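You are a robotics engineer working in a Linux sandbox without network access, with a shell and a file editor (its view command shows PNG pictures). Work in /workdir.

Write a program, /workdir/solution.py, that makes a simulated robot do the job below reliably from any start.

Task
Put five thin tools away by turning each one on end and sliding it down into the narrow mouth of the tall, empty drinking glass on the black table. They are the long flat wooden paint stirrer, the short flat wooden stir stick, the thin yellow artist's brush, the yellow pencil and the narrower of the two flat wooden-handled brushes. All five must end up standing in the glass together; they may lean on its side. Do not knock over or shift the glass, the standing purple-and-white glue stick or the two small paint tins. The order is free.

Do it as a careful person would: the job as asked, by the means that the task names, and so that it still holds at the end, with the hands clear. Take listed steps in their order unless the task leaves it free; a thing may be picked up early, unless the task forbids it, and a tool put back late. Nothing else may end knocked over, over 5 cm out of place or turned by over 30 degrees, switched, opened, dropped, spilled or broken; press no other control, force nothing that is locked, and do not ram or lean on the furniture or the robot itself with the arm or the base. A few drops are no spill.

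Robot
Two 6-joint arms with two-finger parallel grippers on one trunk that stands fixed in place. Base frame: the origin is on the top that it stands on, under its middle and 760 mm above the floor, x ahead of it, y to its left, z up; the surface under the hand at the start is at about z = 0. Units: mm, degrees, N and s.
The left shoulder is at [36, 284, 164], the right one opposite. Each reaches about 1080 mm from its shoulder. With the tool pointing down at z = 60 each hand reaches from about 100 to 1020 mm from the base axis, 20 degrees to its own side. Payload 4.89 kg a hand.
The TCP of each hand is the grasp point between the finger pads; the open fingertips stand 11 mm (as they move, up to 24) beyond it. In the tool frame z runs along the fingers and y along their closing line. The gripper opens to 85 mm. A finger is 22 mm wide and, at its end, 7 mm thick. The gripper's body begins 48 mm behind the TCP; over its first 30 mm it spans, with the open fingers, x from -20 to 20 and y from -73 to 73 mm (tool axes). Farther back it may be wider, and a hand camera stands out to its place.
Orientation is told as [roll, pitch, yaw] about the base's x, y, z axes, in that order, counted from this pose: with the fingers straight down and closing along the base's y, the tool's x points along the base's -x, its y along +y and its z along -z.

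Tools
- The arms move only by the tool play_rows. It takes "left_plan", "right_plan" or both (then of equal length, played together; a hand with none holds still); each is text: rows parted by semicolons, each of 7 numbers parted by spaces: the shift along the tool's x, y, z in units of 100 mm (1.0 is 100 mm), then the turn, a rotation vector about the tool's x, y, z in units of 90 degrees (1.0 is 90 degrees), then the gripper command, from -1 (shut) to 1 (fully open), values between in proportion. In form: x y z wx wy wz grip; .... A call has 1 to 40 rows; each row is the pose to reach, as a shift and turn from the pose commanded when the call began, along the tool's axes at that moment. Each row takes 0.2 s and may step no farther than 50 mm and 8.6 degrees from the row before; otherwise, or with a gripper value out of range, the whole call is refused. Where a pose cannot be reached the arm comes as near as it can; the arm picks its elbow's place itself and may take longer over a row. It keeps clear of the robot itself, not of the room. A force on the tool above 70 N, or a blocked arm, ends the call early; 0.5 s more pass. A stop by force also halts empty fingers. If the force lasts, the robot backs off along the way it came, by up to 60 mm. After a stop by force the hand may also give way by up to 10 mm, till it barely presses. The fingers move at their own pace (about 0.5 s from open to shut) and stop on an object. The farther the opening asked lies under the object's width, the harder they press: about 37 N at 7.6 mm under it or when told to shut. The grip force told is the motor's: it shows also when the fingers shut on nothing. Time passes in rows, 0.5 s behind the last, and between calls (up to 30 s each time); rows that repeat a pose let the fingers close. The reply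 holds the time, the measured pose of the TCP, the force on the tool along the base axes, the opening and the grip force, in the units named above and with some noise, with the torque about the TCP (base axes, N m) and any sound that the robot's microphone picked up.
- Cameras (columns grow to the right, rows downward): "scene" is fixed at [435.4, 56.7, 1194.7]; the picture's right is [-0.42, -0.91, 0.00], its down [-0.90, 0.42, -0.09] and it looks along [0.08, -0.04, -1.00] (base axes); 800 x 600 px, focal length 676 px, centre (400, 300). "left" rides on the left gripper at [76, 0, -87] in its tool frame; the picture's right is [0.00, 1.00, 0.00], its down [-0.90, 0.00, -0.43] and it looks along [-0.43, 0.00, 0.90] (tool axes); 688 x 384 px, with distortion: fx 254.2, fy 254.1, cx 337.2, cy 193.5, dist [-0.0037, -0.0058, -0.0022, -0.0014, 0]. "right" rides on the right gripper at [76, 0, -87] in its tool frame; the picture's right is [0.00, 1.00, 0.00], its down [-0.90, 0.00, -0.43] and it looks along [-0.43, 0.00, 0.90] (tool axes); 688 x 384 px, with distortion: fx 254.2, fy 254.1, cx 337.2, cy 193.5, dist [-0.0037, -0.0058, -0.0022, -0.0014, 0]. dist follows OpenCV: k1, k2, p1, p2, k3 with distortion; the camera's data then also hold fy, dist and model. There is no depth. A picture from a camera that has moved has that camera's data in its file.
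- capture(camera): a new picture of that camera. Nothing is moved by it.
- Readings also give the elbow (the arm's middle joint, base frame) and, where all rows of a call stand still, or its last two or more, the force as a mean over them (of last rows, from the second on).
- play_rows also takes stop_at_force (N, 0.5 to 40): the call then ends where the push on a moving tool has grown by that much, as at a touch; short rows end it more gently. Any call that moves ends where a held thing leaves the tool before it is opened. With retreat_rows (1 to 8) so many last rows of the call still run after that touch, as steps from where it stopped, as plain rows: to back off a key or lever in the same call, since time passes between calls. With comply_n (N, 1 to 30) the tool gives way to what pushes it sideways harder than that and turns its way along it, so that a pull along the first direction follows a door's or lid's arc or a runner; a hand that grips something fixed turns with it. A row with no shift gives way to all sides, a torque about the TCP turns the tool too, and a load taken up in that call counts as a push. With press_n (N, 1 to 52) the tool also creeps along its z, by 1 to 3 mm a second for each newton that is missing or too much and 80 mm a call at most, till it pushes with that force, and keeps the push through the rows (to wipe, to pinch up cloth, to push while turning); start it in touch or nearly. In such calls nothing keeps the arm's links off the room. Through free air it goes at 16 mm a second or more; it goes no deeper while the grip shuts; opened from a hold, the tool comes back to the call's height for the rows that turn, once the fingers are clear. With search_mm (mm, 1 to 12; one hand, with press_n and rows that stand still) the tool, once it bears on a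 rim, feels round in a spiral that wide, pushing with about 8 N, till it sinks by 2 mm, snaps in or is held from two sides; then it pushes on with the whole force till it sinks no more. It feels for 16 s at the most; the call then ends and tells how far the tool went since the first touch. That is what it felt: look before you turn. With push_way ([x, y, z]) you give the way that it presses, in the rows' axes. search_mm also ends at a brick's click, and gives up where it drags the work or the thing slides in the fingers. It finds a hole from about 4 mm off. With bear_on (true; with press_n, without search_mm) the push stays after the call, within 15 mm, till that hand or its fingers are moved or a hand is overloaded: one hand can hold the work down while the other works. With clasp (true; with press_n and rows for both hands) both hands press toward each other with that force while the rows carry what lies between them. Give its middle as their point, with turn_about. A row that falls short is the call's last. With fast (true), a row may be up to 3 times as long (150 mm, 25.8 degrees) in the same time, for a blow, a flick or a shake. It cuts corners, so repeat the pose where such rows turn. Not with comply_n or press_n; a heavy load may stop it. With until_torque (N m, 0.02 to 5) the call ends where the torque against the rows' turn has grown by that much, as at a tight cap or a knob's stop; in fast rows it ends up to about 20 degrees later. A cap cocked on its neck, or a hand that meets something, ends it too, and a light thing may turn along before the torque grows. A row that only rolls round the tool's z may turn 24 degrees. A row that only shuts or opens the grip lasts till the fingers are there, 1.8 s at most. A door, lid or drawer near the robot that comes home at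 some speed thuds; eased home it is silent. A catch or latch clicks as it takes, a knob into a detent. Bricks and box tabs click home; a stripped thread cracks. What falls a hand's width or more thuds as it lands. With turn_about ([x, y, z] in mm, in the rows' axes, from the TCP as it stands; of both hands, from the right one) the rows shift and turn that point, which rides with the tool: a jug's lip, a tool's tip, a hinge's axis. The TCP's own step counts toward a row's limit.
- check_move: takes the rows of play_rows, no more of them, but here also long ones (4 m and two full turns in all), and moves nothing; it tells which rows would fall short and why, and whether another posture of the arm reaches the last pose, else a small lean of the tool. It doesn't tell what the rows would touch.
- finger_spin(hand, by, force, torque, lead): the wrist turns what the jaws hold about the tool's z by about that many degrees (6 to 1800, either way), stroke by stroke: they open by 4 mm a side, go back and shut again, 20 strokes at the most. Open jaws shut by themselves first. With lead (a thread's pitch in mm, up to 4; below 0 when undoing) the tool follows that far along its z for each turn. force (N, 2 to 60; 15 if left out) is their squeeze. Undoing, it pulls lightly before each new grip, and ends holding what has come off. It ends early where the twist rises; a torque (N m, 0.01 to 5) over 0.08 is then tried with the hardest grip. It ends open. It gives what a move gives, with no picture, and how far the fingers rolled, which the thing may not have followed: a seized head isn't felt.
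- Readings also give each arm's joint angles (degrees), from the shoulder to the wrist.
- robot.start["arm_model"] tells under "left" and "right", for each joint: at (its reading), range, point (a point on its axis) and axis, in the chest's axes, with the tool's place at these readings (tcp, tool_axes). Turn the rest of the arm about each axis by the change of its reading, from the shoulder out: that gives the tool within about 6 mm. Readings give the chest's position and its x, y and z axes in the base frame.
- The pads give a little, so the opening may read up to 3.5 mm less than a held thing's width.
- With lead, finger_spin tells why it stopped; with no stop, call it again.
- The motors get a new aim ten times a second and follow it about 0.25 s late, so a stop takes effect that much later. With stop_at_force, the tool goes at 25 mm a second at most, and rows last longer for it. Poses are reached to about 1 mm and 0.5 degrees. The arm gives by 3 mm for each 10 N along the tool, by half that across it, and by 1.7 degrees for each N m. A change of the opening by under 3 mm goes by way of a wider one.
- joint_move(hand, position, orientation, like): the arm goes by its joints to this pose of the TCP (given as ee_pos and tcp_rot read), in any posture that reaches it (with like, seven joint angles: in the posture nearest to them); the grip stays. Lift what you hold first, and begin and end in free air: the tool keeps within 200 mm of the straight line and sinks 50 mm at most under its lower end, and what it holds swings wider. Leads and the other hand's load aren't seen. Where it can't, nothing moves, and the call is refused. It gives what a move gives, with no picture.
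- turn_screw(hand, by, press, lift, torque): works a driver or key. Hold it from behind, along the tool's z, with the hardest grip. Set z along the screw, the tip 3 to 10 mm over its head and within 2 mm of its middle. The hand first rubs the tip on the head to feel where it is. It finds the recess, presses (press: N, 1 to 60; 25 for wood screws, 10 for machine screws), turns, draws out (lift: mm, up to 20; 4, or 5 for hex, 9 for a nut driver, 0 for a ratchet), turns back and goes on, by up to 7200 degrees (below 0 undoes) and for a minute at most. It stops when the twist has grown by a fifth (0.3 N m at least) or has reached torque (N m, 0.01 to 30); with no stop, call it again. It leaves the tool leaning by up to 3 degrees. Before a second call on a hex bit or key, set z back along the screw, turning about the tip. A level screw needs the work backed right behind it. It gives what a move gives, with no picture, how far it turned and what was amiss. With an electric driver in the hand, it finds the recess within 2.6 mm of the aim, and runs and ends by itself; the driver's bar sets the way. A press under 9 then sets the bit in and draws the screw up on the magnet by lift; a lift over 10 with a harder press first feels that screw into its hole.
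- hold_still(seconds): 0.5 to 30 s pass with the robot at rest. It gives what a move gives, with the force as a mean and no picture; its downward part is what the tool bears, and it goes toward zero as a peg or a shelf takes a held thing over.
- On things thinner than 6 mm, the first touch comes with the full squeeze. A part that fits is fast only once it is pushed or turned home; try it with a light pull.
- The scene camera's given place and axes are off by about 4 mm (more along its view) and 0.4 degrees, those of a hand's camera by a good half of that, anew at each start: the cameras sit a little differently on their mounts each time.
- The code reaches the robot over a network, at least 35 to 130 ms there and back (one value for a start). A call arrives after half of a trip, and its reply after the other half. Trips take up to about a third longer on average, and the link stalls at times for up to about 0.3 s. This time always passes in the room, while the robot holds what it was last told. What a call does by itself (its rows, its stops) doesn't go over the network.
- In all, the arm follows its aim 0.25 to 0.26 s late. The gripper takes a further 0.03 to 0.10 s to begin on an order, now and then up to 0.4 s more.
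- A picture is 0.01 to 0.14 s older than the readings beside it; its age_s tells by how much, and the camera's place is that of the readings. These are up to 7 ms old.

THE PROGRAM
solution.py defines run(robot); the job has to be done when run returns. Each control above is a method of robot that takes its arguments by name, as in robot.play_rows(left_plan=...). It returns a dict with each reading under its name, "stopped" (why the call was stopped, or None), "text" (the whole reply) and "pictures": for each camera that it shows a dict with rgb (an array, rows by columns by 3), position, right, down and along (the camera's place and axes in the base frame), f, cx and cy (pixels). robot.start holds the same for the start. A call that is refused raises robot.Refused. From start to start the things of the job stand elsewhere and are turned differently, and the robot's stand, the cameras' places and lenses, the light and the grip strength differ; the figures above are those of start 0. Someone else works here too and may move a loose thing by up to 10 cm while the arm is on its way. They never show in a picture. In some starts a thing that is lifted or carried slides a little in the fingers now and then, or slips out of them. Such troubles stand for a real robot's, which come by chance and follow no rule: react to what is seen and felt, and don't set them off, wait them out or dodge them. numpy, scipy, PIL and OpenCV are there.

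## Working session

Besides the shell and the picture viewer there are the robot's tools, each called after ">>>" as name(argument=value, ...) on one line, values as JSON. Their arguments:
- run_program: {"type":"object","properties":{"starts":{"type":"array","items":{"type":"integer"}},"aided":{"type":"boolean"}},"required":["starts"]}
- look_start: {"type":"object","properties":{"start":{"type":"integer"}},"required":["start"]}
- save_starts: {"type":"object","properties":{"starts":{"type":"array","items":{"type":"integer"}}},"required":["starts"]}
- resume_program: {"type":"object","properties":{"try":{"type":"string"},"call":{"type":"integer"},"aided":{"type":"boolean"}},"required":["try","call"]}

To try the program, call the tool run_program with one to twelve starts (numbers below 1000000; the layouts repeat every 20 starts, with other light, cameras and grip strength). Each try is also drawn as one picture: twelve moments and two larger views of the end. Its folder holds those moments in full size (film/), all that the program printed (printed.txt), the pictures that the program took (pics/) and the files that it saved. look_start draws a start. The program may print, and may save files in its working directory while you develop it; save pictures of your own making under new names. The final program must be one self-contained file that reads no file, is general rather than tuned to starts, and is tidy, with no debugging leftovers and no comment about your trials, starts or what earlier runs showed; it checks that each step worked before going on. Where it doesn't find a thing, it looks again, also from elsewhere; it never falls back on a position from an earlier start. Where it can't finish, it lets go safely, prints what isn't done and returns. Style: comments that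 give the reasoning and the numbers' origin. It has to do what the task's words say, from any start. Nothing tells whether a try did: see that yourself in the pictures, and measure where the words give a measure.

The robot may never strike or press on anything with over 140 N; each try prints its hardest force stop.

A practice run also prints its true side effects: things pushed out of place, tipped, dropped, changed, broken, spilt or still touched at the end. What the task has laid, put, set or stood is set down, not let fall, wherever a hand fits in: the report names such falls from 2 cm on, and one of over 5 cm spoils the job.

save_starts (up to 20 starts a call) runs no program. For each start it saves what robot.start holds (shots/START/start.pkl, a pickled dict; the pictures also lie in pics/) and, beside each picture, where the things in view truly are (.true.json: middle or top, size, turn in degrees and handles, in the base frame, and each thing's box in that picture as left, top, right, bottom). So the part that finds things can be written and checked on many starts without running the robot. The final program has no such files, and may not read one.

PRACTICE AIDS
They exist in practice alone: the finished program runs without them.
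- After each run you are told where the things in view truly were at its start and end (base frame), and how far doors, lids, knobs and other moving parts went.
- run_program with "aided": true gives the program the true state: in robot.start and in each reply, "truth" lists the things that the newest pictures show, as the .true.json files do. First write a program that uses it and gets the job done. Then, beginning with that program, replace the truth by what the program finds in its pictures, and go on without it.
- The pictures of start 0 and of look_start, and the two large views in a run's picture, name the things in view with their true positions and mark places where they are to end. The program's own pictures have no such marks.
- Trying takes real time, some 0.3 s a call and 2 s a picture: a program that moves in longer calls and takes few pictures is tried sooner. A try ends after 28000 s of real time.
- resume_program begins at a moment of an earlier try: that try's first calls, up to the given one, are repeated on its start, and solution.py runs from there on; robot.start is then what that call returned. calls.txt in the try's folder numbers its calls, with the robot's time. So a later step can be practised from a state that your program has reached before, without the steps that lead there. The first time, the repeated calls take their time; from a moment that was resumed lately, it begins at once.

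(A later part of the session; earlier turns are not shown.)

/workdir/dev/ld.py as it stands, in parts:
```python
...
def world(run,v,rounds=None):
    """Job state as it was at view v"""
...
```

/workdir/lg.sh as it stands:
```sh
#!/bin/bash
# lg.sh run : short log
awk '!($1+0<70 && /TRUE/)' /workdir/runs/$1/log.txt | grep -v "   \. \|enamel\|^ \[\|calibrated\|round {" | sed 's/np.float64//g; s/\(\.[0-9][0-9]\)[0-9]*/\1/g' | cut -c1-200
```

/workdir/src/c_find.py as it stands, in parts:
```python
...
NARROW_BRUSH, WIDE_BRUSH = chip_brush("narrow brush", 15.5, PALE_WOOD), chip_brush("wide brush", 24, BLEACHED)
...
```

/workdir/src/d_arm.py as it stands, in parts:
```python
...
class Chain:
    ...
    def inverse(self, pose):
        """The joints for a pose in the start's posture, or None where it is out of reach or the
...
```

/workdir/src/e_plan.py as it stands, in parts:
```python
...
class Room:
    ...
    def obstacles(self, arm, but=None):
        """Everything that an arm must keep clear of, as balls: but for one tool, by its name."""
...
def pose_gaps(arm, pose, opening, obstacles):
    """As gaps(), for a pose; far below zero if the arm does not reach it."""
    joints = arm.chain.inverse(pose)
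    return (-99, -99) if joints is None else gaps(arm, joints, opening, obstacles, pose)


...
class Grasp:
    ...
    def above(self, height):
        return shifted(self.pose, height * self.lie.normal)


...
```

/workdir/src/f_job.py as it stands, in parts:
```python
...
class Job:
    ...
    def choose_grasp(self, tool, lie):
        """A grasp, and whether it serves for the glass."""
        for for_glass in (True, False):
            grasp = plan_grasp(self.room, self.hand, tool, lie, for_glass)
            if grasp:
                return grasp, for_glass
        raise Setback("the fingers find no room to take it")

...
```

>>> run_program(starts=[0,18,19,14,7,2], aided=true)

```text
start 0: the program ran to its end; ended at 831 s after 365 calls; force stops 0; side effects: none; picture: runs/013_start0/film.png
truly, at the start (base frame, mm): wooden paint paddle middle [500.0, 230.0, 74.0], turned -90.0 degrees; tall glass middle [580.0, 120.0, 75.0], turned -90.0 degrees; round display stand middle [604.0, -166.0, 34.0], turned -90.0 degrees; yellow artist brush middle [375.0, -164.0, 42.0], turned 0.0 degrees; pencil middle [683.0, 106.0, 4.0], turned 48.0 degrees; narrow chip brush middle [382.0, -188.0, 46.0], turned -6.0 degrees; wooden stir stick middle [830.0, 50.0, 73.0], turned -90.0 degrees; glue stick middle [1026.0, 227.0, 49.0], turned -99.0 degrees; pearl paint flip lid middle [585.0, -268.0, 159.0], turned to -0.0 degrees (shut 0.0, open 150.0); gold glitter paint flip lid middle [565.0, -57.0, 159.0], turned to -0.0 degrees (shut 0.0, open 150.0); silver glitter paint flip lid middle [589.0, -88.0, 159.0], turned to -0.0 degrees (shut 0.0, open 150.0); gold paint flip lid middle [611.0, -222.0, 159.0], turned to -0.0 degrees (shut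 0.0, open 150.0); black bottle cap middle [586.0, -268.0, 148.0], turned -86.0 degrees; brown jar lid middle [661.0, -140.0, 185.0], turned -89.0 degrees; black bottle cap middle [565.0, -57.0, 148.0], turned -93.0 degrees; black bottle cap middle [589.0, -88.0, 148.0], turned -76.0 degrees
truly, at the end (base frame, mm): wooden paint paddle middle [561.0, 131.0, 139.0], turned -27.0 degrees; tall glass middle [580.0, 120.0, 75.0], turned -90.0 degrees; round display stand middle [604.0, -166.0, 34.0], turned -90.0 degrees; yellow artist brush middle [578.0, 101.0, 103.0], turned -49.0 degrees; pencil middle [593.0, 131.0, 100.0], turned -28.0 degrees; narrow chip brush middle [594.0, 113.0, 111.0], turned -36.0 degrees; glue stick middle [1026.0, 227.0, 49.0], turned -99.0 degrees; old picture on canvas middle [365.0, 485.0, 9.0], turned -90.0 degrees; pearl paint flip lid middle [585.0, -268.0, 159.0], turned to -0.0 degrees (shut 0.0, open 150.0); black bottle cap middle [586.0, -268.0, 148.0], turned -86.0 degrees; white rag middle [418.0, -350.0, 10.0]; rinsing jar middle [500.0, -630.0, 58.0], turned -90.0 degrees; wide chip brush middle [374.0, -238.0, 39.0], turned -10.0 degrees; silver paint flip lid middle [630.0, -285.0, 159.0], turned to -0.0 degrees (shut 0.0, open 150.0); black bottle cap middle [630.0, -285.0, 148.0], turned -70.0 degrees; pearl paint bottle middle [586.0, -268.0, 107.0], turned -86.0 degrees
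truly, parts that move: pearl paint flip lid turns from 0 (shut) to 150 (open) degrees: -0 at the start, -0 to -0 on the way, -0 at the end; gold glitter paint flip lid turns from 0 (shut) to 150 (open) degrees: -0 at the start, -0 to -0 on the way, -0 at the end; silver glitter paint flip lid turns from 0 (shut) to 150 (open) degrees: -0 at the start, -0 to -0 on the way, -0 at the end; gold paint flip lid turns from 0 (shut) to 150 (open) degrees: -0 at the start, -0 to -0 on the way, -0 at the end; silver paint flip lid turns from 0 (shut) to 150 (open) degrees: -0 at the start, -0 to -0 on the way, -0 at the end
narrow brush: it slipped out of the fingers
artist's brush: it slipped out of the fingers
pencil: it slipped out of the fingers
all five tools stand in the glass

start 18: the program ran to its end; ended at 787 s after 339 calls; force stops 0; side effects: none; picture: runs/013_start18/film.png
truly, at the start (base frame, mm): wooden paint paddle middle [500.0, 180.0, 74.0], turned -90.0 degrees; tall glass middle [605.0, 178.0, 75.0], turned 61.0 degrees; round display stand middle [604.0, -216.0, 34.0], turned -90.0 degrees; yellow artist brush middle [375.0, -214.0, 42.0], turned 0.0 degrees; pencil middle [688.0, 55.0, 4.0], turned -154.0 degrees; narrow chip brush middle [382.0, -238.0, 46.0], turned -6.0 degrees; wooden stir stick middle [830.0, 0.0, 73.0], turned -90.0 degrees; glue stick middle [924.0, 66.0, 49.0], turned -111.0 degrees; small enamel tin middle [500.0, 180.0, 36.0], turned -90.0 degrees; gold glitter paint flip lid middle [565.0, -107.0, 159.0], turned to -0.0 degrees (shut 0.0, open 150.0); silver glitter paint flip lid middle [589.0, -138.0, 159.0], turned to -0.0 degrees (shut 0.0, open 150.0); black bottle cap middle [565.0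, -107.0, 148.0], turned -93.0 degrees; black bottle cap middle [589.0, -138.0, 148.0], turned -76.0 degrees; brown jar lid middle [661.0, -190.0, 185.0], turned -89.0 degrees; gold paint flip lid middle [611.0, -272.0, 159.0], turned to -0.0 degrees (shut 0.0, open 150.0); gold paint cup middle [585.0, 320.0, 22.0], turned -90.0 degrees
truly, at the end (base frame, mm): wooden paint paddle middle [586.0, 189.0, 139.0], turned 135.0 degrees; tall glass middle [605.0, 178.0, 75.0], turned 61.0 degrees; round display stand middle [604.0, -216.0, 34.0], turned -90.0 degrees; yellow artist brush middle [603.0, 160.0, 103.0], turned -56.0 degrees; pencil middle [620.0, 187.0, 99.0], turned 179.0 degrees; narrow chip brush middle [618.0, 170.0, 111.0], turned -31.0 degrees; wooden stir stick middle [624.0, 168.0, 89.0], turned 146.0 degrees; glue stick middle [924.0, 66.0, 49.0], turned -111.0 degrees; pearl paint flip lid middle [585.0, -318.0, 159.0], turned to -0.0 degrees (shut 0.0, open 150.0); black bottle cap middle [585.0, -318.0, 148.0], turned -86.0 degrees; old picture on canvas middle [365.0, 435.0, 9.0], turned -90.0 degrees; wide chip brush middle [377.0, -288.0, 40.0], turned -9.0 degrees; white rag middle [418.0, -401.0, 10.0]; silver paint flip lid middle [630.0, -335.0, 159.0], turned to -0.0 degrees (shut 0.0, open 150.0); black bottle cap middle [630.0, -335.0, 148.0], turned -70.0 degrees; gold paint flip lid middle [611.0, -272.0, 159.0], turned to -0.0 degrees (shut 0.0, open 150.0)
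truly, parts that move: gold glitter paint flip lid turns from 0 (shut) to 150 (open) degrees: -0 at the start, -0 to -0 on the way, -0 at the end; silver glitter paint flip lid turns from 0 (shut) to 150 (open) degrees: -0 at the start, -0 to -0 on the way, -0 at the end; gold paint flip lid turns from 0 (shut) to 150 (open) degrees: -0 at the start, -0 to -0 on the way, -0 at the end; pearl paint flip lid turns from 0 (shut) to 150 (open) degrees: -0 at the start, -0 to -0 on the way, -0 at the end; silver paint flip lid turns from 0 (shut) to 150 (open) degrees: -0 at the start, -0 to -0 on the way, -0 at the end
narrow brush: it slipped out of the fingers
pencil: it slipped out of the fingers
paint stirrer: it slipped out of the fingers
all five tools stand in the glass

start 19: the program ran to its end; ended at 970 s after 367 calls; force stops 0; side effects: art brush was dropped, not set down; picture: runs/013_start19/film.png
truly, at the start (base frame, mm): wooden paint paddle middle [500.0, 230.0, 74.0], turned -90.0 degrees; tall glass middle [602.0, 80.0, 75.0], turned 143.0 degrees; round display stand middle [604.0, -166.0, 34.0], turned -90.0 degrees; yellow artist brush middle [375.0, -164.0, 42.0], turned 0.0 degrees; pencil middle [909.0, 123.0, 4.0], turned 107.0 degrees; narrow chip brush middle [382.0, -188.0, 46.0], turned -6.0 degrees; wooden stir stick middle [830.0, 50.0, 73.0], turned -90.0 degrees; glue stick middle [916.0, -16.0, 49.0], turned 35.0 degrees; pearl paint flip lid middle [585.0, -268.0, 159.0], turned to -0.0 degrees (shut 0.0, open 150.0); gold paint flip lid middle [611.0, -222.0, 159.0], turned to -0.0 degrees (shut 0.0, open 150.0); black bottle cap middle [586.0, -268.0, 148.0], turned -86.0 degrees; black bottle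 cap middle [611.0, -222.0, 148.0], turned -98.0 degrees; silver glitter paint flip lid middle [589.0, -88.0, 159.0], turned to -0.0 degrees (shut 0.0, open 150.0); gold glitter paint flip lid middle [565.0, -57.0, 159.0], turned to -0.0 degrees (shut 0.0, open 150.0); brown jar lid middle [661.0, -140.0, 185.0], turned -89.0 degrees; black bottle cap middle [589.0, -88.0, 148.0], turned -76.0 degrees
truly, at the end (base frame, mm): wooden paint paddle middle [583.0, 92.0, 139.0], turned 151.0 degrees; tall glass middle [602.0, 80.0, 75.0], turned 143.0 degrees; round display stand middle [604.0, -166.0, 34.0], turned -90.0 degrees; yellow artist brush middle [620.0, -43.0, 69.0], turned -6.0 degrees; pencil middle [619.0, 92.0, 100.0], turned -20.0 degrees; narrow chip brush middle [615.0, 73.0, 111.0], turned -32.0 degrees; wooden stir stick middle [775.0, 41.0, 1.0], turned -111.0 degrees; glue stick middle [916.0, -16.0, 49.0], turned 35.0 degrees; old picture on canvas middle [365.0, 485.0, 9.0], turned -90.0 degrees; pearl paint flip lid middle [585.0, -268.0, 159.0], turned to -0.0 degrees (shut 0.0, open 150.0); black bottle cap middle [586.0, -268.0, 148.0], turned -86.0 degrees; white rag middle [418.0, -351.0, 10.0]; rinsing jar middle [500.0, -630.0, 58.0], turned -90.0 degrees; wide chip brush middle [383.0, -233.0, 42.0], turned -10.0 degrees; silver paint flip lid middle [630.0, -285.0, 159.0], turned to -0.0 degrees (shut 0.0, open 150.0); black bottle cap middle [630.0, -285.0, 148.0], turned -70.0 degrees
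truly, parts that move: pearl paint flip lid turns from 0 (shut) to 150 (open) degrees: -0 at the start, -0 to -0 on the way, -0 at the end; gold paint flip lid turns from 0 (shut) to 150 (open) degrees: -0 at the start, -0 to -0 on the way, -0 at the end; silver glitter paint flip lid turns from 0 (shut) to 150 (open) degrees: -0 at the start, -0 to -0 on the way, -0 at the end; gold glitter paint flip lid turns from 0 (shut) to 150 (open) degrees: -0 at the start, -0 to -0 on the way, -0 at the end; silver paint flip lid turns from 0 (shut) to 150 (open) degrees: -0 at the start, -0 to -0 on the way, -0 at the end
stir stick: it slipped out of the fingers
stir stick: the fingers find no room to take it
stir stick: the fingers find no room to take it
stir stick: the fingers find no room to take it
stir stick: the fingers find no room to take it
stir stick: the fingers find no room to take it
artist's brush: it slipped out of the fingers
artist's brush: the fingers find no room to take it
artist's brush: the fingers find no room to take it
artist's brush: the fingers find no room to take it
artist's brush: the fingers find no room to take it
artist's brush: the fingers find no room to take it
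pencil: it slipped out of the fingers
paint stirrer: it slipped out of the fingers
stir stick: the fingers find no room to take it
stir stick: the fingers find no room to take it
stir stick: the fingers find no room to take it
stir stick: the fingers find no room to take it
artist's brush: the fingers find no room to take it
artist's brush: the fingers find no room to take it
artist's brush: the fingers find no room to take it
artist's brush: the fingers find no room to take it
not in the glass: stir stick, artist's brush

start 14: the program ran to its end; ended at 691 s after 295 calls; force stops 0; side effects: none; picture: runs/013_start14/film.png
truly, at the start (base frame, mm): wooden paint paddle middle [450.0, 230.0, 74.0], turned -90.0 degrees; tall glass middle [559.0, 118.0, 75.0], turned 87.0 degrees; round display stand middle [554.0, -166.0, 34.0], turned -90.0 degrees; yellow artist brush middle [325.0, -164.0, 42.0], turned 0.0 degrees; pencil middle [602.0, 266.0, 4.0], turned -31.0 degrees; narrow chip brush middle [332.0, -188.0, 46.0], turned -6.0 degrees; wooden stir stick middle [780.0, 50.0, 73.0], turned -90.0 degrees; glue stick middle [958.0, 212.0, 49.0], turned 0.0 degrees; silver glitter paint flip lid middle [539.0, -88.0, 159.0], turned to -0.0 degrees (shut 0.0, open 150.0); brown jar lid middle [611.0, -140.0, 185.0], turned -89.0 degrees; gold glitter paint flip lid middle [515.0, -57.0, 159.0], turned to -0.0 degrees (shut 0.0, open 150.0); black bottle cap middle [539.0, -88.0, 148.0], turned -76.0 degrees; black bottle cap middle [515.0, -57.0, 148.0], turned -93.0 degrees; gold paint flip lid middle [561.0, -222.0, 159.0], turned to -0.0 degrees (shut 0.0, open 150.0); pearl paint flip lid middle [535.0, -268.0, 159.0],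 turned to -0.0 degrees (shut 0.0, open 150.0); black bottle cap middle [561.0, -222.0, 148.0], turned -98.0 degrees
truly, at the end (base frame, mm): wooden paint paddle middle [571.0, 125.0, 136.0], turned 175.0 degrees; tall glass middle [559.0, 118.0, 75.0], turned 87.0 degrees; round display stand middle [554.0, -166.0, 34.0], turned -90.0 degrees; yellow artist brush middle [554.0, 99.0, 103.0], turned -64.0 degrees; pencil middle [573.0, 130.0, 99.0], turned -28.0 degrees; narrow chip brush middle [567.0, 112.0, 109.0], turned -34.0 degrees; wooden stir stick middle [568.0, 112.0, 87.0], turned 138.0 degrees; glue stick middle [958.0, 212.0, 49.0], turned 0.0 degrees; pearl paint flip lid middle [535.0, -268.0, 159.0], turned to -0.0 degrees (shut 0.0, open 150.0); black bottle cap middle [536.0, -268.0, 148.0], turned -86.0 degrees; old picture on canvas middle [315.0, 485.0, 9.0], turned -90.0 degrees; silver paint flip lid middle [580.0, -285.0, 159.0], turned to -0.0 degrees (shut 0.0, open 150.0); black bottle cap middle [580.0, -285.0, 148.0], turned -70.0 degrees; rinsing jar middle [450.0, -630.0, 58.0], turned -90.0 degrees; white rag middle [368.0, -351.0, 10.0]; pearl paint bottle middle [536.0, -268.0, 107.0], turned -86.0 degrees
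truly, parts that move: silver glitter paint flip lid turns from 0 (shut) to 150 (open) degrees: -0 at the start, -0 to -0 on the way, -0 at the end; gold glitter paint flip lid turns from 0 (shut) to 150 (open) degrees: -0 at the start, -0 to -0 on the way, -0 at the end; gold paint flip lid turns from 0 (shut) to 150 (open) degrees: -0 at the start, -0 to -0 on the way, -0 at the end; pearl paint flip lid turns from 0 (shut) to 150 (open) degrees: -0 at the start, -0 to -0 on the way, -0 at the end; silver paint flip lid turns from 0 (shut) to 150 (open) degrees: -0 at the start, -0 to -0 on the way, -0 at the end
narrow brush: it slipped out of the fingers
pencil: it slipped out of the fingers
all five tools stand in the glass

start 7: the program ran to its end; ended at 2088 s after 882 calls; force stops 0; side effects: pencil was dropped, not set down; stir paddle was dropped, not set down; narrow brush was dropped, not set down; art brush was dropped, not set down; picture: runs/013_start7/film.png
truly, at the start (base frame, mm): wooden paint paddle middle [500.0, 230.0, 74.0], turned -90.0 degrees; tall glass middle [613.0, 192.0, 75.0], turned 106.0 degrees; round display stand middle [604.0, -166.0, 34.0], turned -90.0 degrees; yellow artist brush middle [375.0, -164.0, 42.0], turned 0.0 degrees; pencil middle [758.0, 252.0, 4.0], turned 138.0 degrees; narrow chip brush middle [382.0, -188.0, 46.0], turned -6.0 degrees; wooden stir stick middle [830.0, 50.0, 73.0], turned -90.0 degrees; glue stick middle [885.0, 173.0, 49.0], turned 131.0 degrees; gold glitter paint flip lid middle [565.0, -57.0, 159.0], turned to -0.0 degrees (shut 0.0, open 150.0); silver glitter paint flip lid middle [589.0, -88.0, 159.0], turned to -0.0 degrees (shut 0.0, open 150.0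); black bottle cap middle [565.0, -57.0, 148.0], turned -93.0 degrees; black bottle cap middle [589.0, -88.0, 148.0], turned -76.0 degrees; brown jar lid middle [661.0, -140.0, 185.0], turned -89.0 degrees; gold paint flip lid middle [611.0, -222.0, 159.0], turned to -0.0 degrees (shut 0.0, open 150.0); pearl paint flip lid middle [585.0, -268.0, 159.0], turned to -0.0 degrees (shut 0.0, open 150.0); black bottle cap middle [611.0, -222.0, 148.0], turned -98.0 degrees
truly, at the end (base frame, mm): wooden paint paddle middle [617.0, 234.0, 13.0], turned -155.0 degrees; tall glass middle [613.0, 192.0, 75.0], turned 106.0 degrees; round display stand middle [604.0, -166.0, 34.0], turned -90.0 degrees; yellow artist brush middle [611.0, 173.0, 103.0], turned -57.0 degrees; pencil middle [616.0, 199.0, 97.0], turned 40.0 degrees; narrow chip brush middle [626.0, 184.0, 111.0], turned -26.0 degrees; wooden stir stick middle [604.0, 203.0, 87.0], turned -117.0 degrees; glue stick middle [885.0, 173.0, 49.0], turned 131.0 degrees; old picture on canvas middle [365.0, 485.0, 9.0], turned -90.0 degrees; pearl paint flip lid middle [585.0, -268.0, 159.0], turned to -0.0 degrees (shut 0.0, open 150.0); black bottle cap middle [586.0, -268.0, 148.0], turned -86.0 degrees; white rag middle [418.0, -351.0, 10.0]; rinsing jar middle [500.0, -630.0, 58.0], turned -90.0 degrees; wide chip brush middle [382.0, -235.0, 42.0], turned -9.0 degrees; silver paint flip lid middle [630.0, -285.0, 159.0], turned to -0.0 degrees (shut 0.0, open 150.0); black bottle cap middle [630.0, -285.0, 148.0], turned -70.0 degrees
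truly, parts that move: gold glitter paint flip lid turns from 0 (shut) to 150 (open) degrees: -0 at the start, -0 to -0 on the way, -0 at the end; silver glitter paint flip lid turns from 0 (shut) to 150 (open) degrees: -0 at the start, -0 to -0 on the way, -0 at the end; gold paint flip lid turns from 0 (shut) to 150 (open) degrees: -0 at the start, -0 to -0 on the way, -0 at the end; pearl paint flip lid turns from 0 (shut) to 150 (open) degrees: -0 at the start, -0 to -0 on the way, -0 at the end; silver paint flip lid turns from 0 (shut) to 150 (open) degrees: -0 at the start, -0 to -0 on the way, -0 at the end
stir stick: it slipped out of the fingers
stir stick: the fingers did not close on it
stir stick: the fingers did not close on it
stir stick: the fingers did not close on it
stir stick: the fingers did not close on it
stir stick: the fingers did not close on it
narrow brush: it slipped out of the fingers
artist's brush: it slipped out of the fingers
pencil: it slipped out of the fingers
paint stirrer: it slipped out of the fingers
paint stirrer: it is nowhere to be seen
paint stirrer: it is nowhere to be seen
paint stirrer: it is nowhere to be seen
paint stirrer: it is nowhere to be seen
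paint stirrer: it is nowhere to be seen
stir stick: it does not stay where it was seen
stir stick: it does not stay where it was seen
stir stick: it does not stay where it was seen
stir stick: it does not stay where it was seen
paint stirrer: it is nowhere to be seen
paint stirrer: it is nowhere to be seen
paint stirrer: it is nowhere to be seen
paint stirrer: it is nowhere to be seen
not in the glass: stir stick, paint stirrer

start 2: the program ran to its end; ended at 883 s after 356 calls; force stops 0; side effects: none; picture: runs/013_start2/film.png
truly, at the start (base frame, mm): wooden paint paddle middle [450.0, 230.0, 74.0], turned -90.0 degrees; tall glass middle [530.0, 120.0, 75.0], turned -90.0 degrees; round display stand middle [554.0, -166.0, 34.0], turned -90.0 degrees; yellow artist brush middle [325.0, -164.0, 42.0], turned 0.0 degrees; pencil middle [875.0, 117.0, 4.0], turned 173.0 degrees; narrow chip brush middle [332.0, -188.0, 46.0], turned -6.0 degrees; wooden stir stick middle [780.0, 50.0, 73.0], turned -90.0 degrees; glue stick middle [911.0, 203.0, 49.0], turned -4.0 degrees; silver glitter paint flip lid middle [539.0, -88.0, 159.0], turned to -0.0 degrees (shut 0.0, open 150.0); gold glitter paint flip lid middle [515.0, -57.0, 159.0], turned to -0.0 degrees (shut 0.0, open 150.0); brown jar lid middle [611.0, -140.0, 185.0], turned -89.0 degrees; black bottle cap middle [539.0, -88.0, 148.0], turned -76.0 degrees; black bottle cap middle [515.0, -57.0, 148.0], turned -93.0 degrees; gold paint flip lid middle [561.0, -222.0, 159.0], turned to -0.0 degrees (shut 0.0, open 150.0); pearl paint flip lid middle [535.0, -268.0, 159.0], turned to -0.0 degrees (shut 0.0, open 150.0); black bottle cap middle [561.0, -222.0, 148.0],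 turned -98.0 degrees
truly, at the end (base frame, mm): wooden paint paddle middle [511.0, 132.0, 139.0], turned -31.0 degrees; tall glass middle [530.0, 120.0, 75.0], turned -90.0 degrees; round display stand middle [554.0, -166.0, 34.0], turned -90.0 degrees; yellow artist brush middle [535.0, 103.0, 103.0], turned -26.0 degrees; pencil middle [543.0, 119.0, 99.0], turned -65.0 degrees; narrow chip brush middle [532.0, 43.0, 5.0], turned -14.0 degrees; glue stick middle [911.0, 203.0, 49.0], turned -4.0 degrees; pearl paint flip lid middle [535.0, -268.0, 159.0], turned to -0.0 degrees (shut 0.0, open 150.0); black bottle cap middle [536.0, -268.0, 148.0], turned -86.0 degrees; old picture on canvas middle [315.0, 485.0, 9.0], turned -90.0 degrees; silver paint flip lid middle [580.0, -285.0, 159.0], turned to -0.0 degrees (shut 0.0, open 150.0); black bottle cap middle [580.0, -285.0, 148.0], turned -70.0 degrees; rinsing jar middle [450.0, -630.0, 58.0], turned -90.0 degrees; white rag middle [368.0, -351.0, 10.0]; pearl paint bottle middle [536.0, -268.0, 107.0], turned -86.0 degrees; gold paint flip lid middle [561.0, -222.0, 159.0], turned to -0.0 degrees (shut 0.0, open 150.0)
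truly, parts that move: silver glitter paint flip lid turns from 0 (shut) to 150 (open) degrees: -0 at the start, -0 to -0 on the way, -0 at the end; gold glitter paint flip lid turns from 0 (shut) to 150 (open) degrees: -0 at the start, -0 to -0 on the way, -0 at the end; gold paint flip lid turns from 0 (shut) to 150 (open) degrees: -0 at the start, -0 to -0 on the way, -0 at the end; pearl paint flip lid turns from 0 (shut) to 150 (open) degrees: -0 at the start, -0 to -0 on the way, -0 at the end; silver paint flip lid turns from 0 (shut) to 150 (open) degrees: -0 at the start, -0 to -0 on the way, -0 at the end
narrow brush: it slipped out of the fingers
narrow brush: the fingers find no room to take it
narrow brush: the fingers find no room to take it
narrow brush: the fingers find no room to take it
narrow brush: the fingers find no room to take it
narrow brush: the fingers find no room to take it
pencil: it slipped out of the fingers
paint stirrer: it slipped out of the fingers
narrow brush: the left arm has no clear way
narrow brush: the left arm has no clear way
narrow brush: the left arm has no clear way
narrow brush: the left arm has no clear way
not in the glass: narrow brush
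```

```bash
cd /workdir; ./lg.sh 013_start7 | grep -v "final lie\|standing\|glass after\|glass check\|way \|bottle\|^\$" | awk '$1+0>100 && $1+0<400' | cut -c1-160 | head -60; ./lg.sh 013_start7 | grep -A12 "INJECT paint" | cut -c1-160
```

```text
 107.8 close stir stick 0.69 roll 0 mid [829.5  50.1  73.1] yaw 90.2 tilt -0.2  || true [830.0, 50.0, 73.0] -90.0 0
 107.8 grasp True True (False, 69, np.int64(150), 10, 6, False) 10 roll 0 cover 13.3 drop 9.5 ((19.08), (10.08))
 112.4 last look 0.4 0.38 [-0.59 -0.25  0.    0.09 -0.25  0.  ]
 119.9 down [-0.24 -0.22  0.91] [-0.2  0.   0. ]
 121.3 shut 17.9 18.0 [0.1 0.4 0.6]
 122.3       TRUE wooden stir stick [830.0, 49.0, 96.0] -90.0 0 [95.0, 97.0]
 123.5       TRUE wooden stir stick [829.0, 49.0, 121.0] -90.0 0 [120.0, 123.0]
 131.0       TRUE wooden stir stick [639.0, 178.0, 250.0] 152.0 86 [175.0, 325.0]
 143.6 in hand 0.3 [0.22, 0.43] [-0.37  0.68  1.05 -0.37  0.55  1.49] mid [638.2 179.7 249.4] yaw -30.1 tilt 86.5  || true [639.0, 178.0, 250.0] 152.0 86
 145.8       TRUE wooden stir stick [636.0, 178.0, 236.0] 151.0 86 [161.0, 311.0]
 145.8 INJECT stir stick entry 0.90
 147.6       TRUE wooden stir stick [605.0, 190.0, 86.0] -15.0 106 [13.0, 159.0]
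 149.3 SETBACK it slipped out of the fingers
 171.1 spot stir stick 0.52 False mid [604.9 190.4  88.8] yaw -14.4 tilt -73.7  || true [605.0, 190.0, 86.0] -15.0 106
 171.1 spot stir stick 0.48 False mid [605.1 190.6  89.1] yaw 166.1 tilt 73.6  || true [605.0, 190.0, 86.0] -15.0 106
 171.1 spot stir stick 0.42 False mid [604.8 190.6  88.4] yaw -12.6 tilt -73.5  || true [605.0, 190.0, 86.0] -15.0 106
 171.1 spot stir stick 0.37 False mid [604.6 190.6  88.7] yaw 169.2 tilt 73.3  || true [605.0, 190.0, 86.0] -15.0 106
 245.7 spot stir stick 0.39 False mid [504.6 180.3  74.7] yaw -90.7 tilt 0.5  || true [605.0, 190.0, 86.0] -15.0 106
 245.7 spot narrow brush 0.42 False mid [ 382.  -188.1   46.2] yaw -5.9 tilt 25.8  || true [382.0, -188.0, 46.0] -6.0 26
 245.7 wide 0.4 mid [ 385.9 -232.6   44.6] yaw -9.9 tilt 23.1 [-0.01  0.92  0.4 ]
 245.7 spot artist's brush 0.55 False mid [ 375.2 -163.9   41.9] yaw 0.7 tilt 27.3  || true [375.0, -164.0, 42.0] 0.0 26
 245.7 spot pencil 0.64 False mid [758.6 251.3   4.8] yaw 137.5 tilt -1.2  || true [758.0, 252.0, 4.0] 138.0 0
 245.7 spot paint stirrer 0.65 True mid [499.9 230.3  73.6] yaw 90.1 tilt -0.1  || true [500.0, 230.0, 74.0] -90.0 0
 245.7 spot paint stirrer 0.65 True mid [499.9 230.3  73.6] yaw 90.1 tilt -0.1  || true [500.0, 230.0, 74.0] -90.0 0
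 245.7 spot paint stirrer 0.65 True mid [499.9 230.3  73.6] yaw 90.1 tilt -0.1  || true [500.0, 230.0, 74.0] -90.0 0
 245.7 spot paint stirrer 0.65 True mid [499.9 230.3  73.7] yaw -89.9 tilt 0.2  || true [500.0, 230.0, 74.0] -90.0 0
 245.7 ===== stir stick
 275.0 close stir stick 0.38 roll -14 mid [504.9 181.5  75.6] yaw -91.0 tilt 1.3  || true [605.0, 190.0, 86.0] -15.0 106
 275.0 grasp True True (False, 62, np.int64(150), 10, 6, False) 10 roll 0 cover 13.1 drop 8.4 ((67.42), (36.54))
 278.7 last look 0.37 0.34 [-1.09  0.37 -0.01 -0.11  0.35 -0.01]
 287.0 down [-0.42  0.73  1.16] [ 0.  -0.4  0.5]
 288.4 shut 25.9 18.0 [0.8 0.6 0.7]
 290.6 SETBACK the fingers did not close on it
 292.0 ===== stir stick
 297.6 close stir stick 0.38 roll -13 mid [506.7 182.1  75.1] yaw -87.7 tilt 0.9  || true [605.0, 190.0, 86.0] -15.0 106
 297.6 grasp True True (False, 62, np.int64(150), 10, 6, False) 10 roll 0 cover 13.1 drop 8.4 ((67.09), (30.90))
 301.2 last look 0.36 0.34 [-1.24  0.93 -0.02  0.19  1.   -0.02]
 306.6 down [-1.37 -0.41 -0.07] [-0.6 -0.4  0.7]
 308.0 shut 26.1 18.0 [ 0.9 -0.5 -0.4]
 310.7 SETBACK the fingers did not close on it
 312.0 ===== stir stick
 317.9 close stir stick 0.38 roll -15 mid [508.6 182.5  75.3] yaw -86.1 tilt 0.7  || true [605.0, 190.0, 86.0] -15.0 106
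 317.9 grasp True True (False, 62, np.int64(142), 15, 6, False) 15 roll 0 cover 18.4 drop 16.4 ((58.42), (33.12))
 321.7 last look 0.34 0.26 [-2.2   1.61 -0.02 -0.24  1.76 -0.02]
 332.2 down [-0.77 -0.03  0.35] [-0.5  0.6 -0.9]
 333.6       TRUE wooden paint paddle [502.0, 231.0, 74.0] -85.0 0 [72.0, 77.0]
 333.6 shut 26.2 18.0 [ 0.7 -0.3  0. ]
 336.1 SETBACK the fingers did not close on it
 337.4 ===== stir stick
 343.2 close stir stick 0.38 roll -16 mid [512.  183.   75.5] yaw -85.3 tilt 0.4  || true [605.0, 190.0, 86.0] -15.0 106
 343.2 grasp True True (False, 62, np.int64(154), 10, 6, False) 10 roll 0 cover 9.1 drop 4.4 ((65.26), (22.86))
 347.0 last look 0.39 0.29 [-1.83  0.33 -0.   -0.93  0.41 -0.  ]
 352.4 down [-0.68 -0.25 -0.61] [-0.5 -0.4  0.6]
 353.7       TRUE wooden paint paddle [495.0, 220.0, 74.0] -61.0 0 [72.0, 76.0]
 353.7 shut 0.0 18.0 [ 0.  -0.1  0.3]
 356.2 SETBACK the fingers did not close on it
 357.6 ===== stir stick
 363.5 close stir stick 0.2 roll 19 mid [504.9 209.5  90.1] yaw -66.1 tilt -9.8  || true [605.0, 190.0, 86.0] -15.0 106
 379.1 spot stir stick 0.42 False mid [523.9 180.2  74.6] yaw -60.4 tilt 0.5  || true [605.0, 190.0, 86.0] -15.0 106
 388.5 close stir stick 0.41 roll -11 mid [524.6 180.1  74.5] yaw -60.4 tilt 0.7  || true [605.0, 190.0, 86.0] -15.0 106
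 940.0 INJECT paint stirrer hover 0.64
 941.5       TRUE wooden paint paddle [617.0, 234.0, 13.0] -155.0 90 [0.0, 26.0]
 943.3 SETBACK it slipped out of the fingers
 958.2 spot paint stirrer 0.27 False mid [665.4 265.1  46.8] yaw -175.2 tilt 44.0  || true [617.0, 234.0, 13.0] -155.0 90
 958.2 spot paint stirrer 0.25 False mid [638.4 231.2  -2.7] yaw 21.5 tilt -11.5  || true [617.0, 234.0, 13.0] -155.0 90
 958.2 spot paint stirrer 0.25 False mid [616.4 235.8   1.6] yaw -155.1 tilt -5.4  || true [617.0, 234.0, 13.0] -155.0 90
 958.2 spot paint stirrer 0.25 False mid [619.1 230.3  14.6] yaw 24.7 tilt 0.1  || true [617.0, 234.0, 13.0] -155.0 90
1024.0 spot stir stick 0.32 False mid [663.7 253.   13.2] yaw -154.6 tilt -3.7  || true [604.0, 203.0, 87.0] -117.0 99
1024.0 spot paint stirrer 0.23 False mid [620.8 226.5  20.2] yaw -153.8 tilt 3.2  || true [617.0, 234.0, 13.0] -155.0 90
1024.0 spot paint stirrer 0.23 False mid [621.5 226.9  20.2] yaw -153.8 tilt 3.3  || true [617.0, 234.0, 13.0] -155.0 90
1024.0 spot paint stirrer 0.23 False mid [619.3 225.   18.2] yaw 26.2 tilt -7.5  || true [617.0, 234.0, 13.0] -155.0 90
1024.0 spot paint stirrer 0.22 False mid [620.8 227.9  20.1] yaw -153.0 tilt 3.3  || true [617.0, 234.0, 13.0] -155.0 90
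1048.7 glass after [613.37 192.75] 0.41
```

```bash
cd /workdir; ./lg.sh 013_start2 | tail -12 | cut -c1-200; cat > dev/t9.py <<'EOF'
exec(open('/workdir/dev/ld.py').read())
class T: pass
run='/workdir/runs/013_start2'
v=T(); v.tag=sorted(glob.glob(run+'/[0-9]*_examine.pkl'))[-1].split('/')[-1][:-4]
job=world(run,v); room=job.room; tool=NARROW_BRUSH; lie=room.lying[tool.name][1]
g,fg=job.choose_grasp(tool,lie); h=job.hand; h.asked=g.opening; ob=room.obstacles(h)
print(g.choices,g.tool is tool,h.opening,np.degrees(h.joints))
for r in (0,15,40,90,150,230,330):
    p=g.above(r); j=h.chain.inverse(p); print(r,pose_gaps(h,p,g.opening,ob),pose_gaps(h,p,85,ob),j is not None and np.degrees(j).round())
EOF
python3 dev/t9.py | sed 's/np.float64//g'
```

```text
 826.6 close narrow brush 0.42 roll -4 mid [533.2  43.7   4.6] yaw -13.4 tilt 0.5  || true [532.0, 43.0, 5.0] -14.0 180
 826.6 grasp False False (False, 69, (182.0), 3.5, 6, False) 2.5 roll 0 cover 16.3 drop 0.0 ((33.37), (18.36))
 838.9 SETBACK the left arm has no clear way
 838.9 ===== narrow brush
 848.4 close narrow brush 0.41 roll 0 mid [532.9  43.6   5.2] yaw -13.5 tilt 0.7  || true [532.0, 43.0, 5.0] -14.0 180
 848.4 grasp False False (False, 69, (182.0), 3.5, 6, False) 2.5 roll 0 cover 16.3 drop 0.0 ((33.62), (18.58))
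 860.7 SETBACK the left arm has no clear way
 860.7 ===== narrow brush
 870.3 close narrow brush 0.42 roll 3 mid [533.   43.8   4.6] yaw -13.3 tilt 0.9  || true [532.0, 43.0, 5.0] -14.0 180
 870.3 grasp False False (False, 69, (182.0), 3.5, 6, False) 2.5 roll 0 cover 16.3 drop 0.0 ((33.57), (18.61))
 882.5 SETBACK the left arm has no clear way
 882.5 real 1358.16 cpu 156.66
(False, 69, (182.0), 3.5, 6, False) False 85.2 [35.6 23.8 72.  85.1 99.8 23.7]
0 ((6.307882727751233), (18.58306682204111)) ((23.282316925305143), (10.672681075323577)) [  31.   21.  130.  171.   96. -164.]
15 ((12.969804702288936), (18.544732822420833)) ((22.900814022528632), (15.52334886410122)) [  31.   19.  130.  168.   96. -164.]
40 ((33.675566530612336), (18.607216569881444)) ((22.837519770588855), (19.70486973898159)) [  31.   15.  129.  164.   96. -164.]
90 ((33.51785690841194), (18.52010004772828)) ((22.808071382262334), (20.88769401034921)) [  31.    9.  126.  155.   96. -164.]
150 ((38.729266393547846), (22.257028037294912)) ((26.712265385920308), (21.24343323294718)) [  31.    2.  122.  144.   96. -164.]
230 ((42.53587285684154), (28.918022890356067)) ((25.428994571784987), (32.9292400452226)) [  31.   -3.  114.  131.   96. -164.]
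330 ((91.33880124473684), (113.40356927529692)) ((90.75598180509205), (124.26867810077123)) [  31.   -7.  102.  116.   96. -164.]
```

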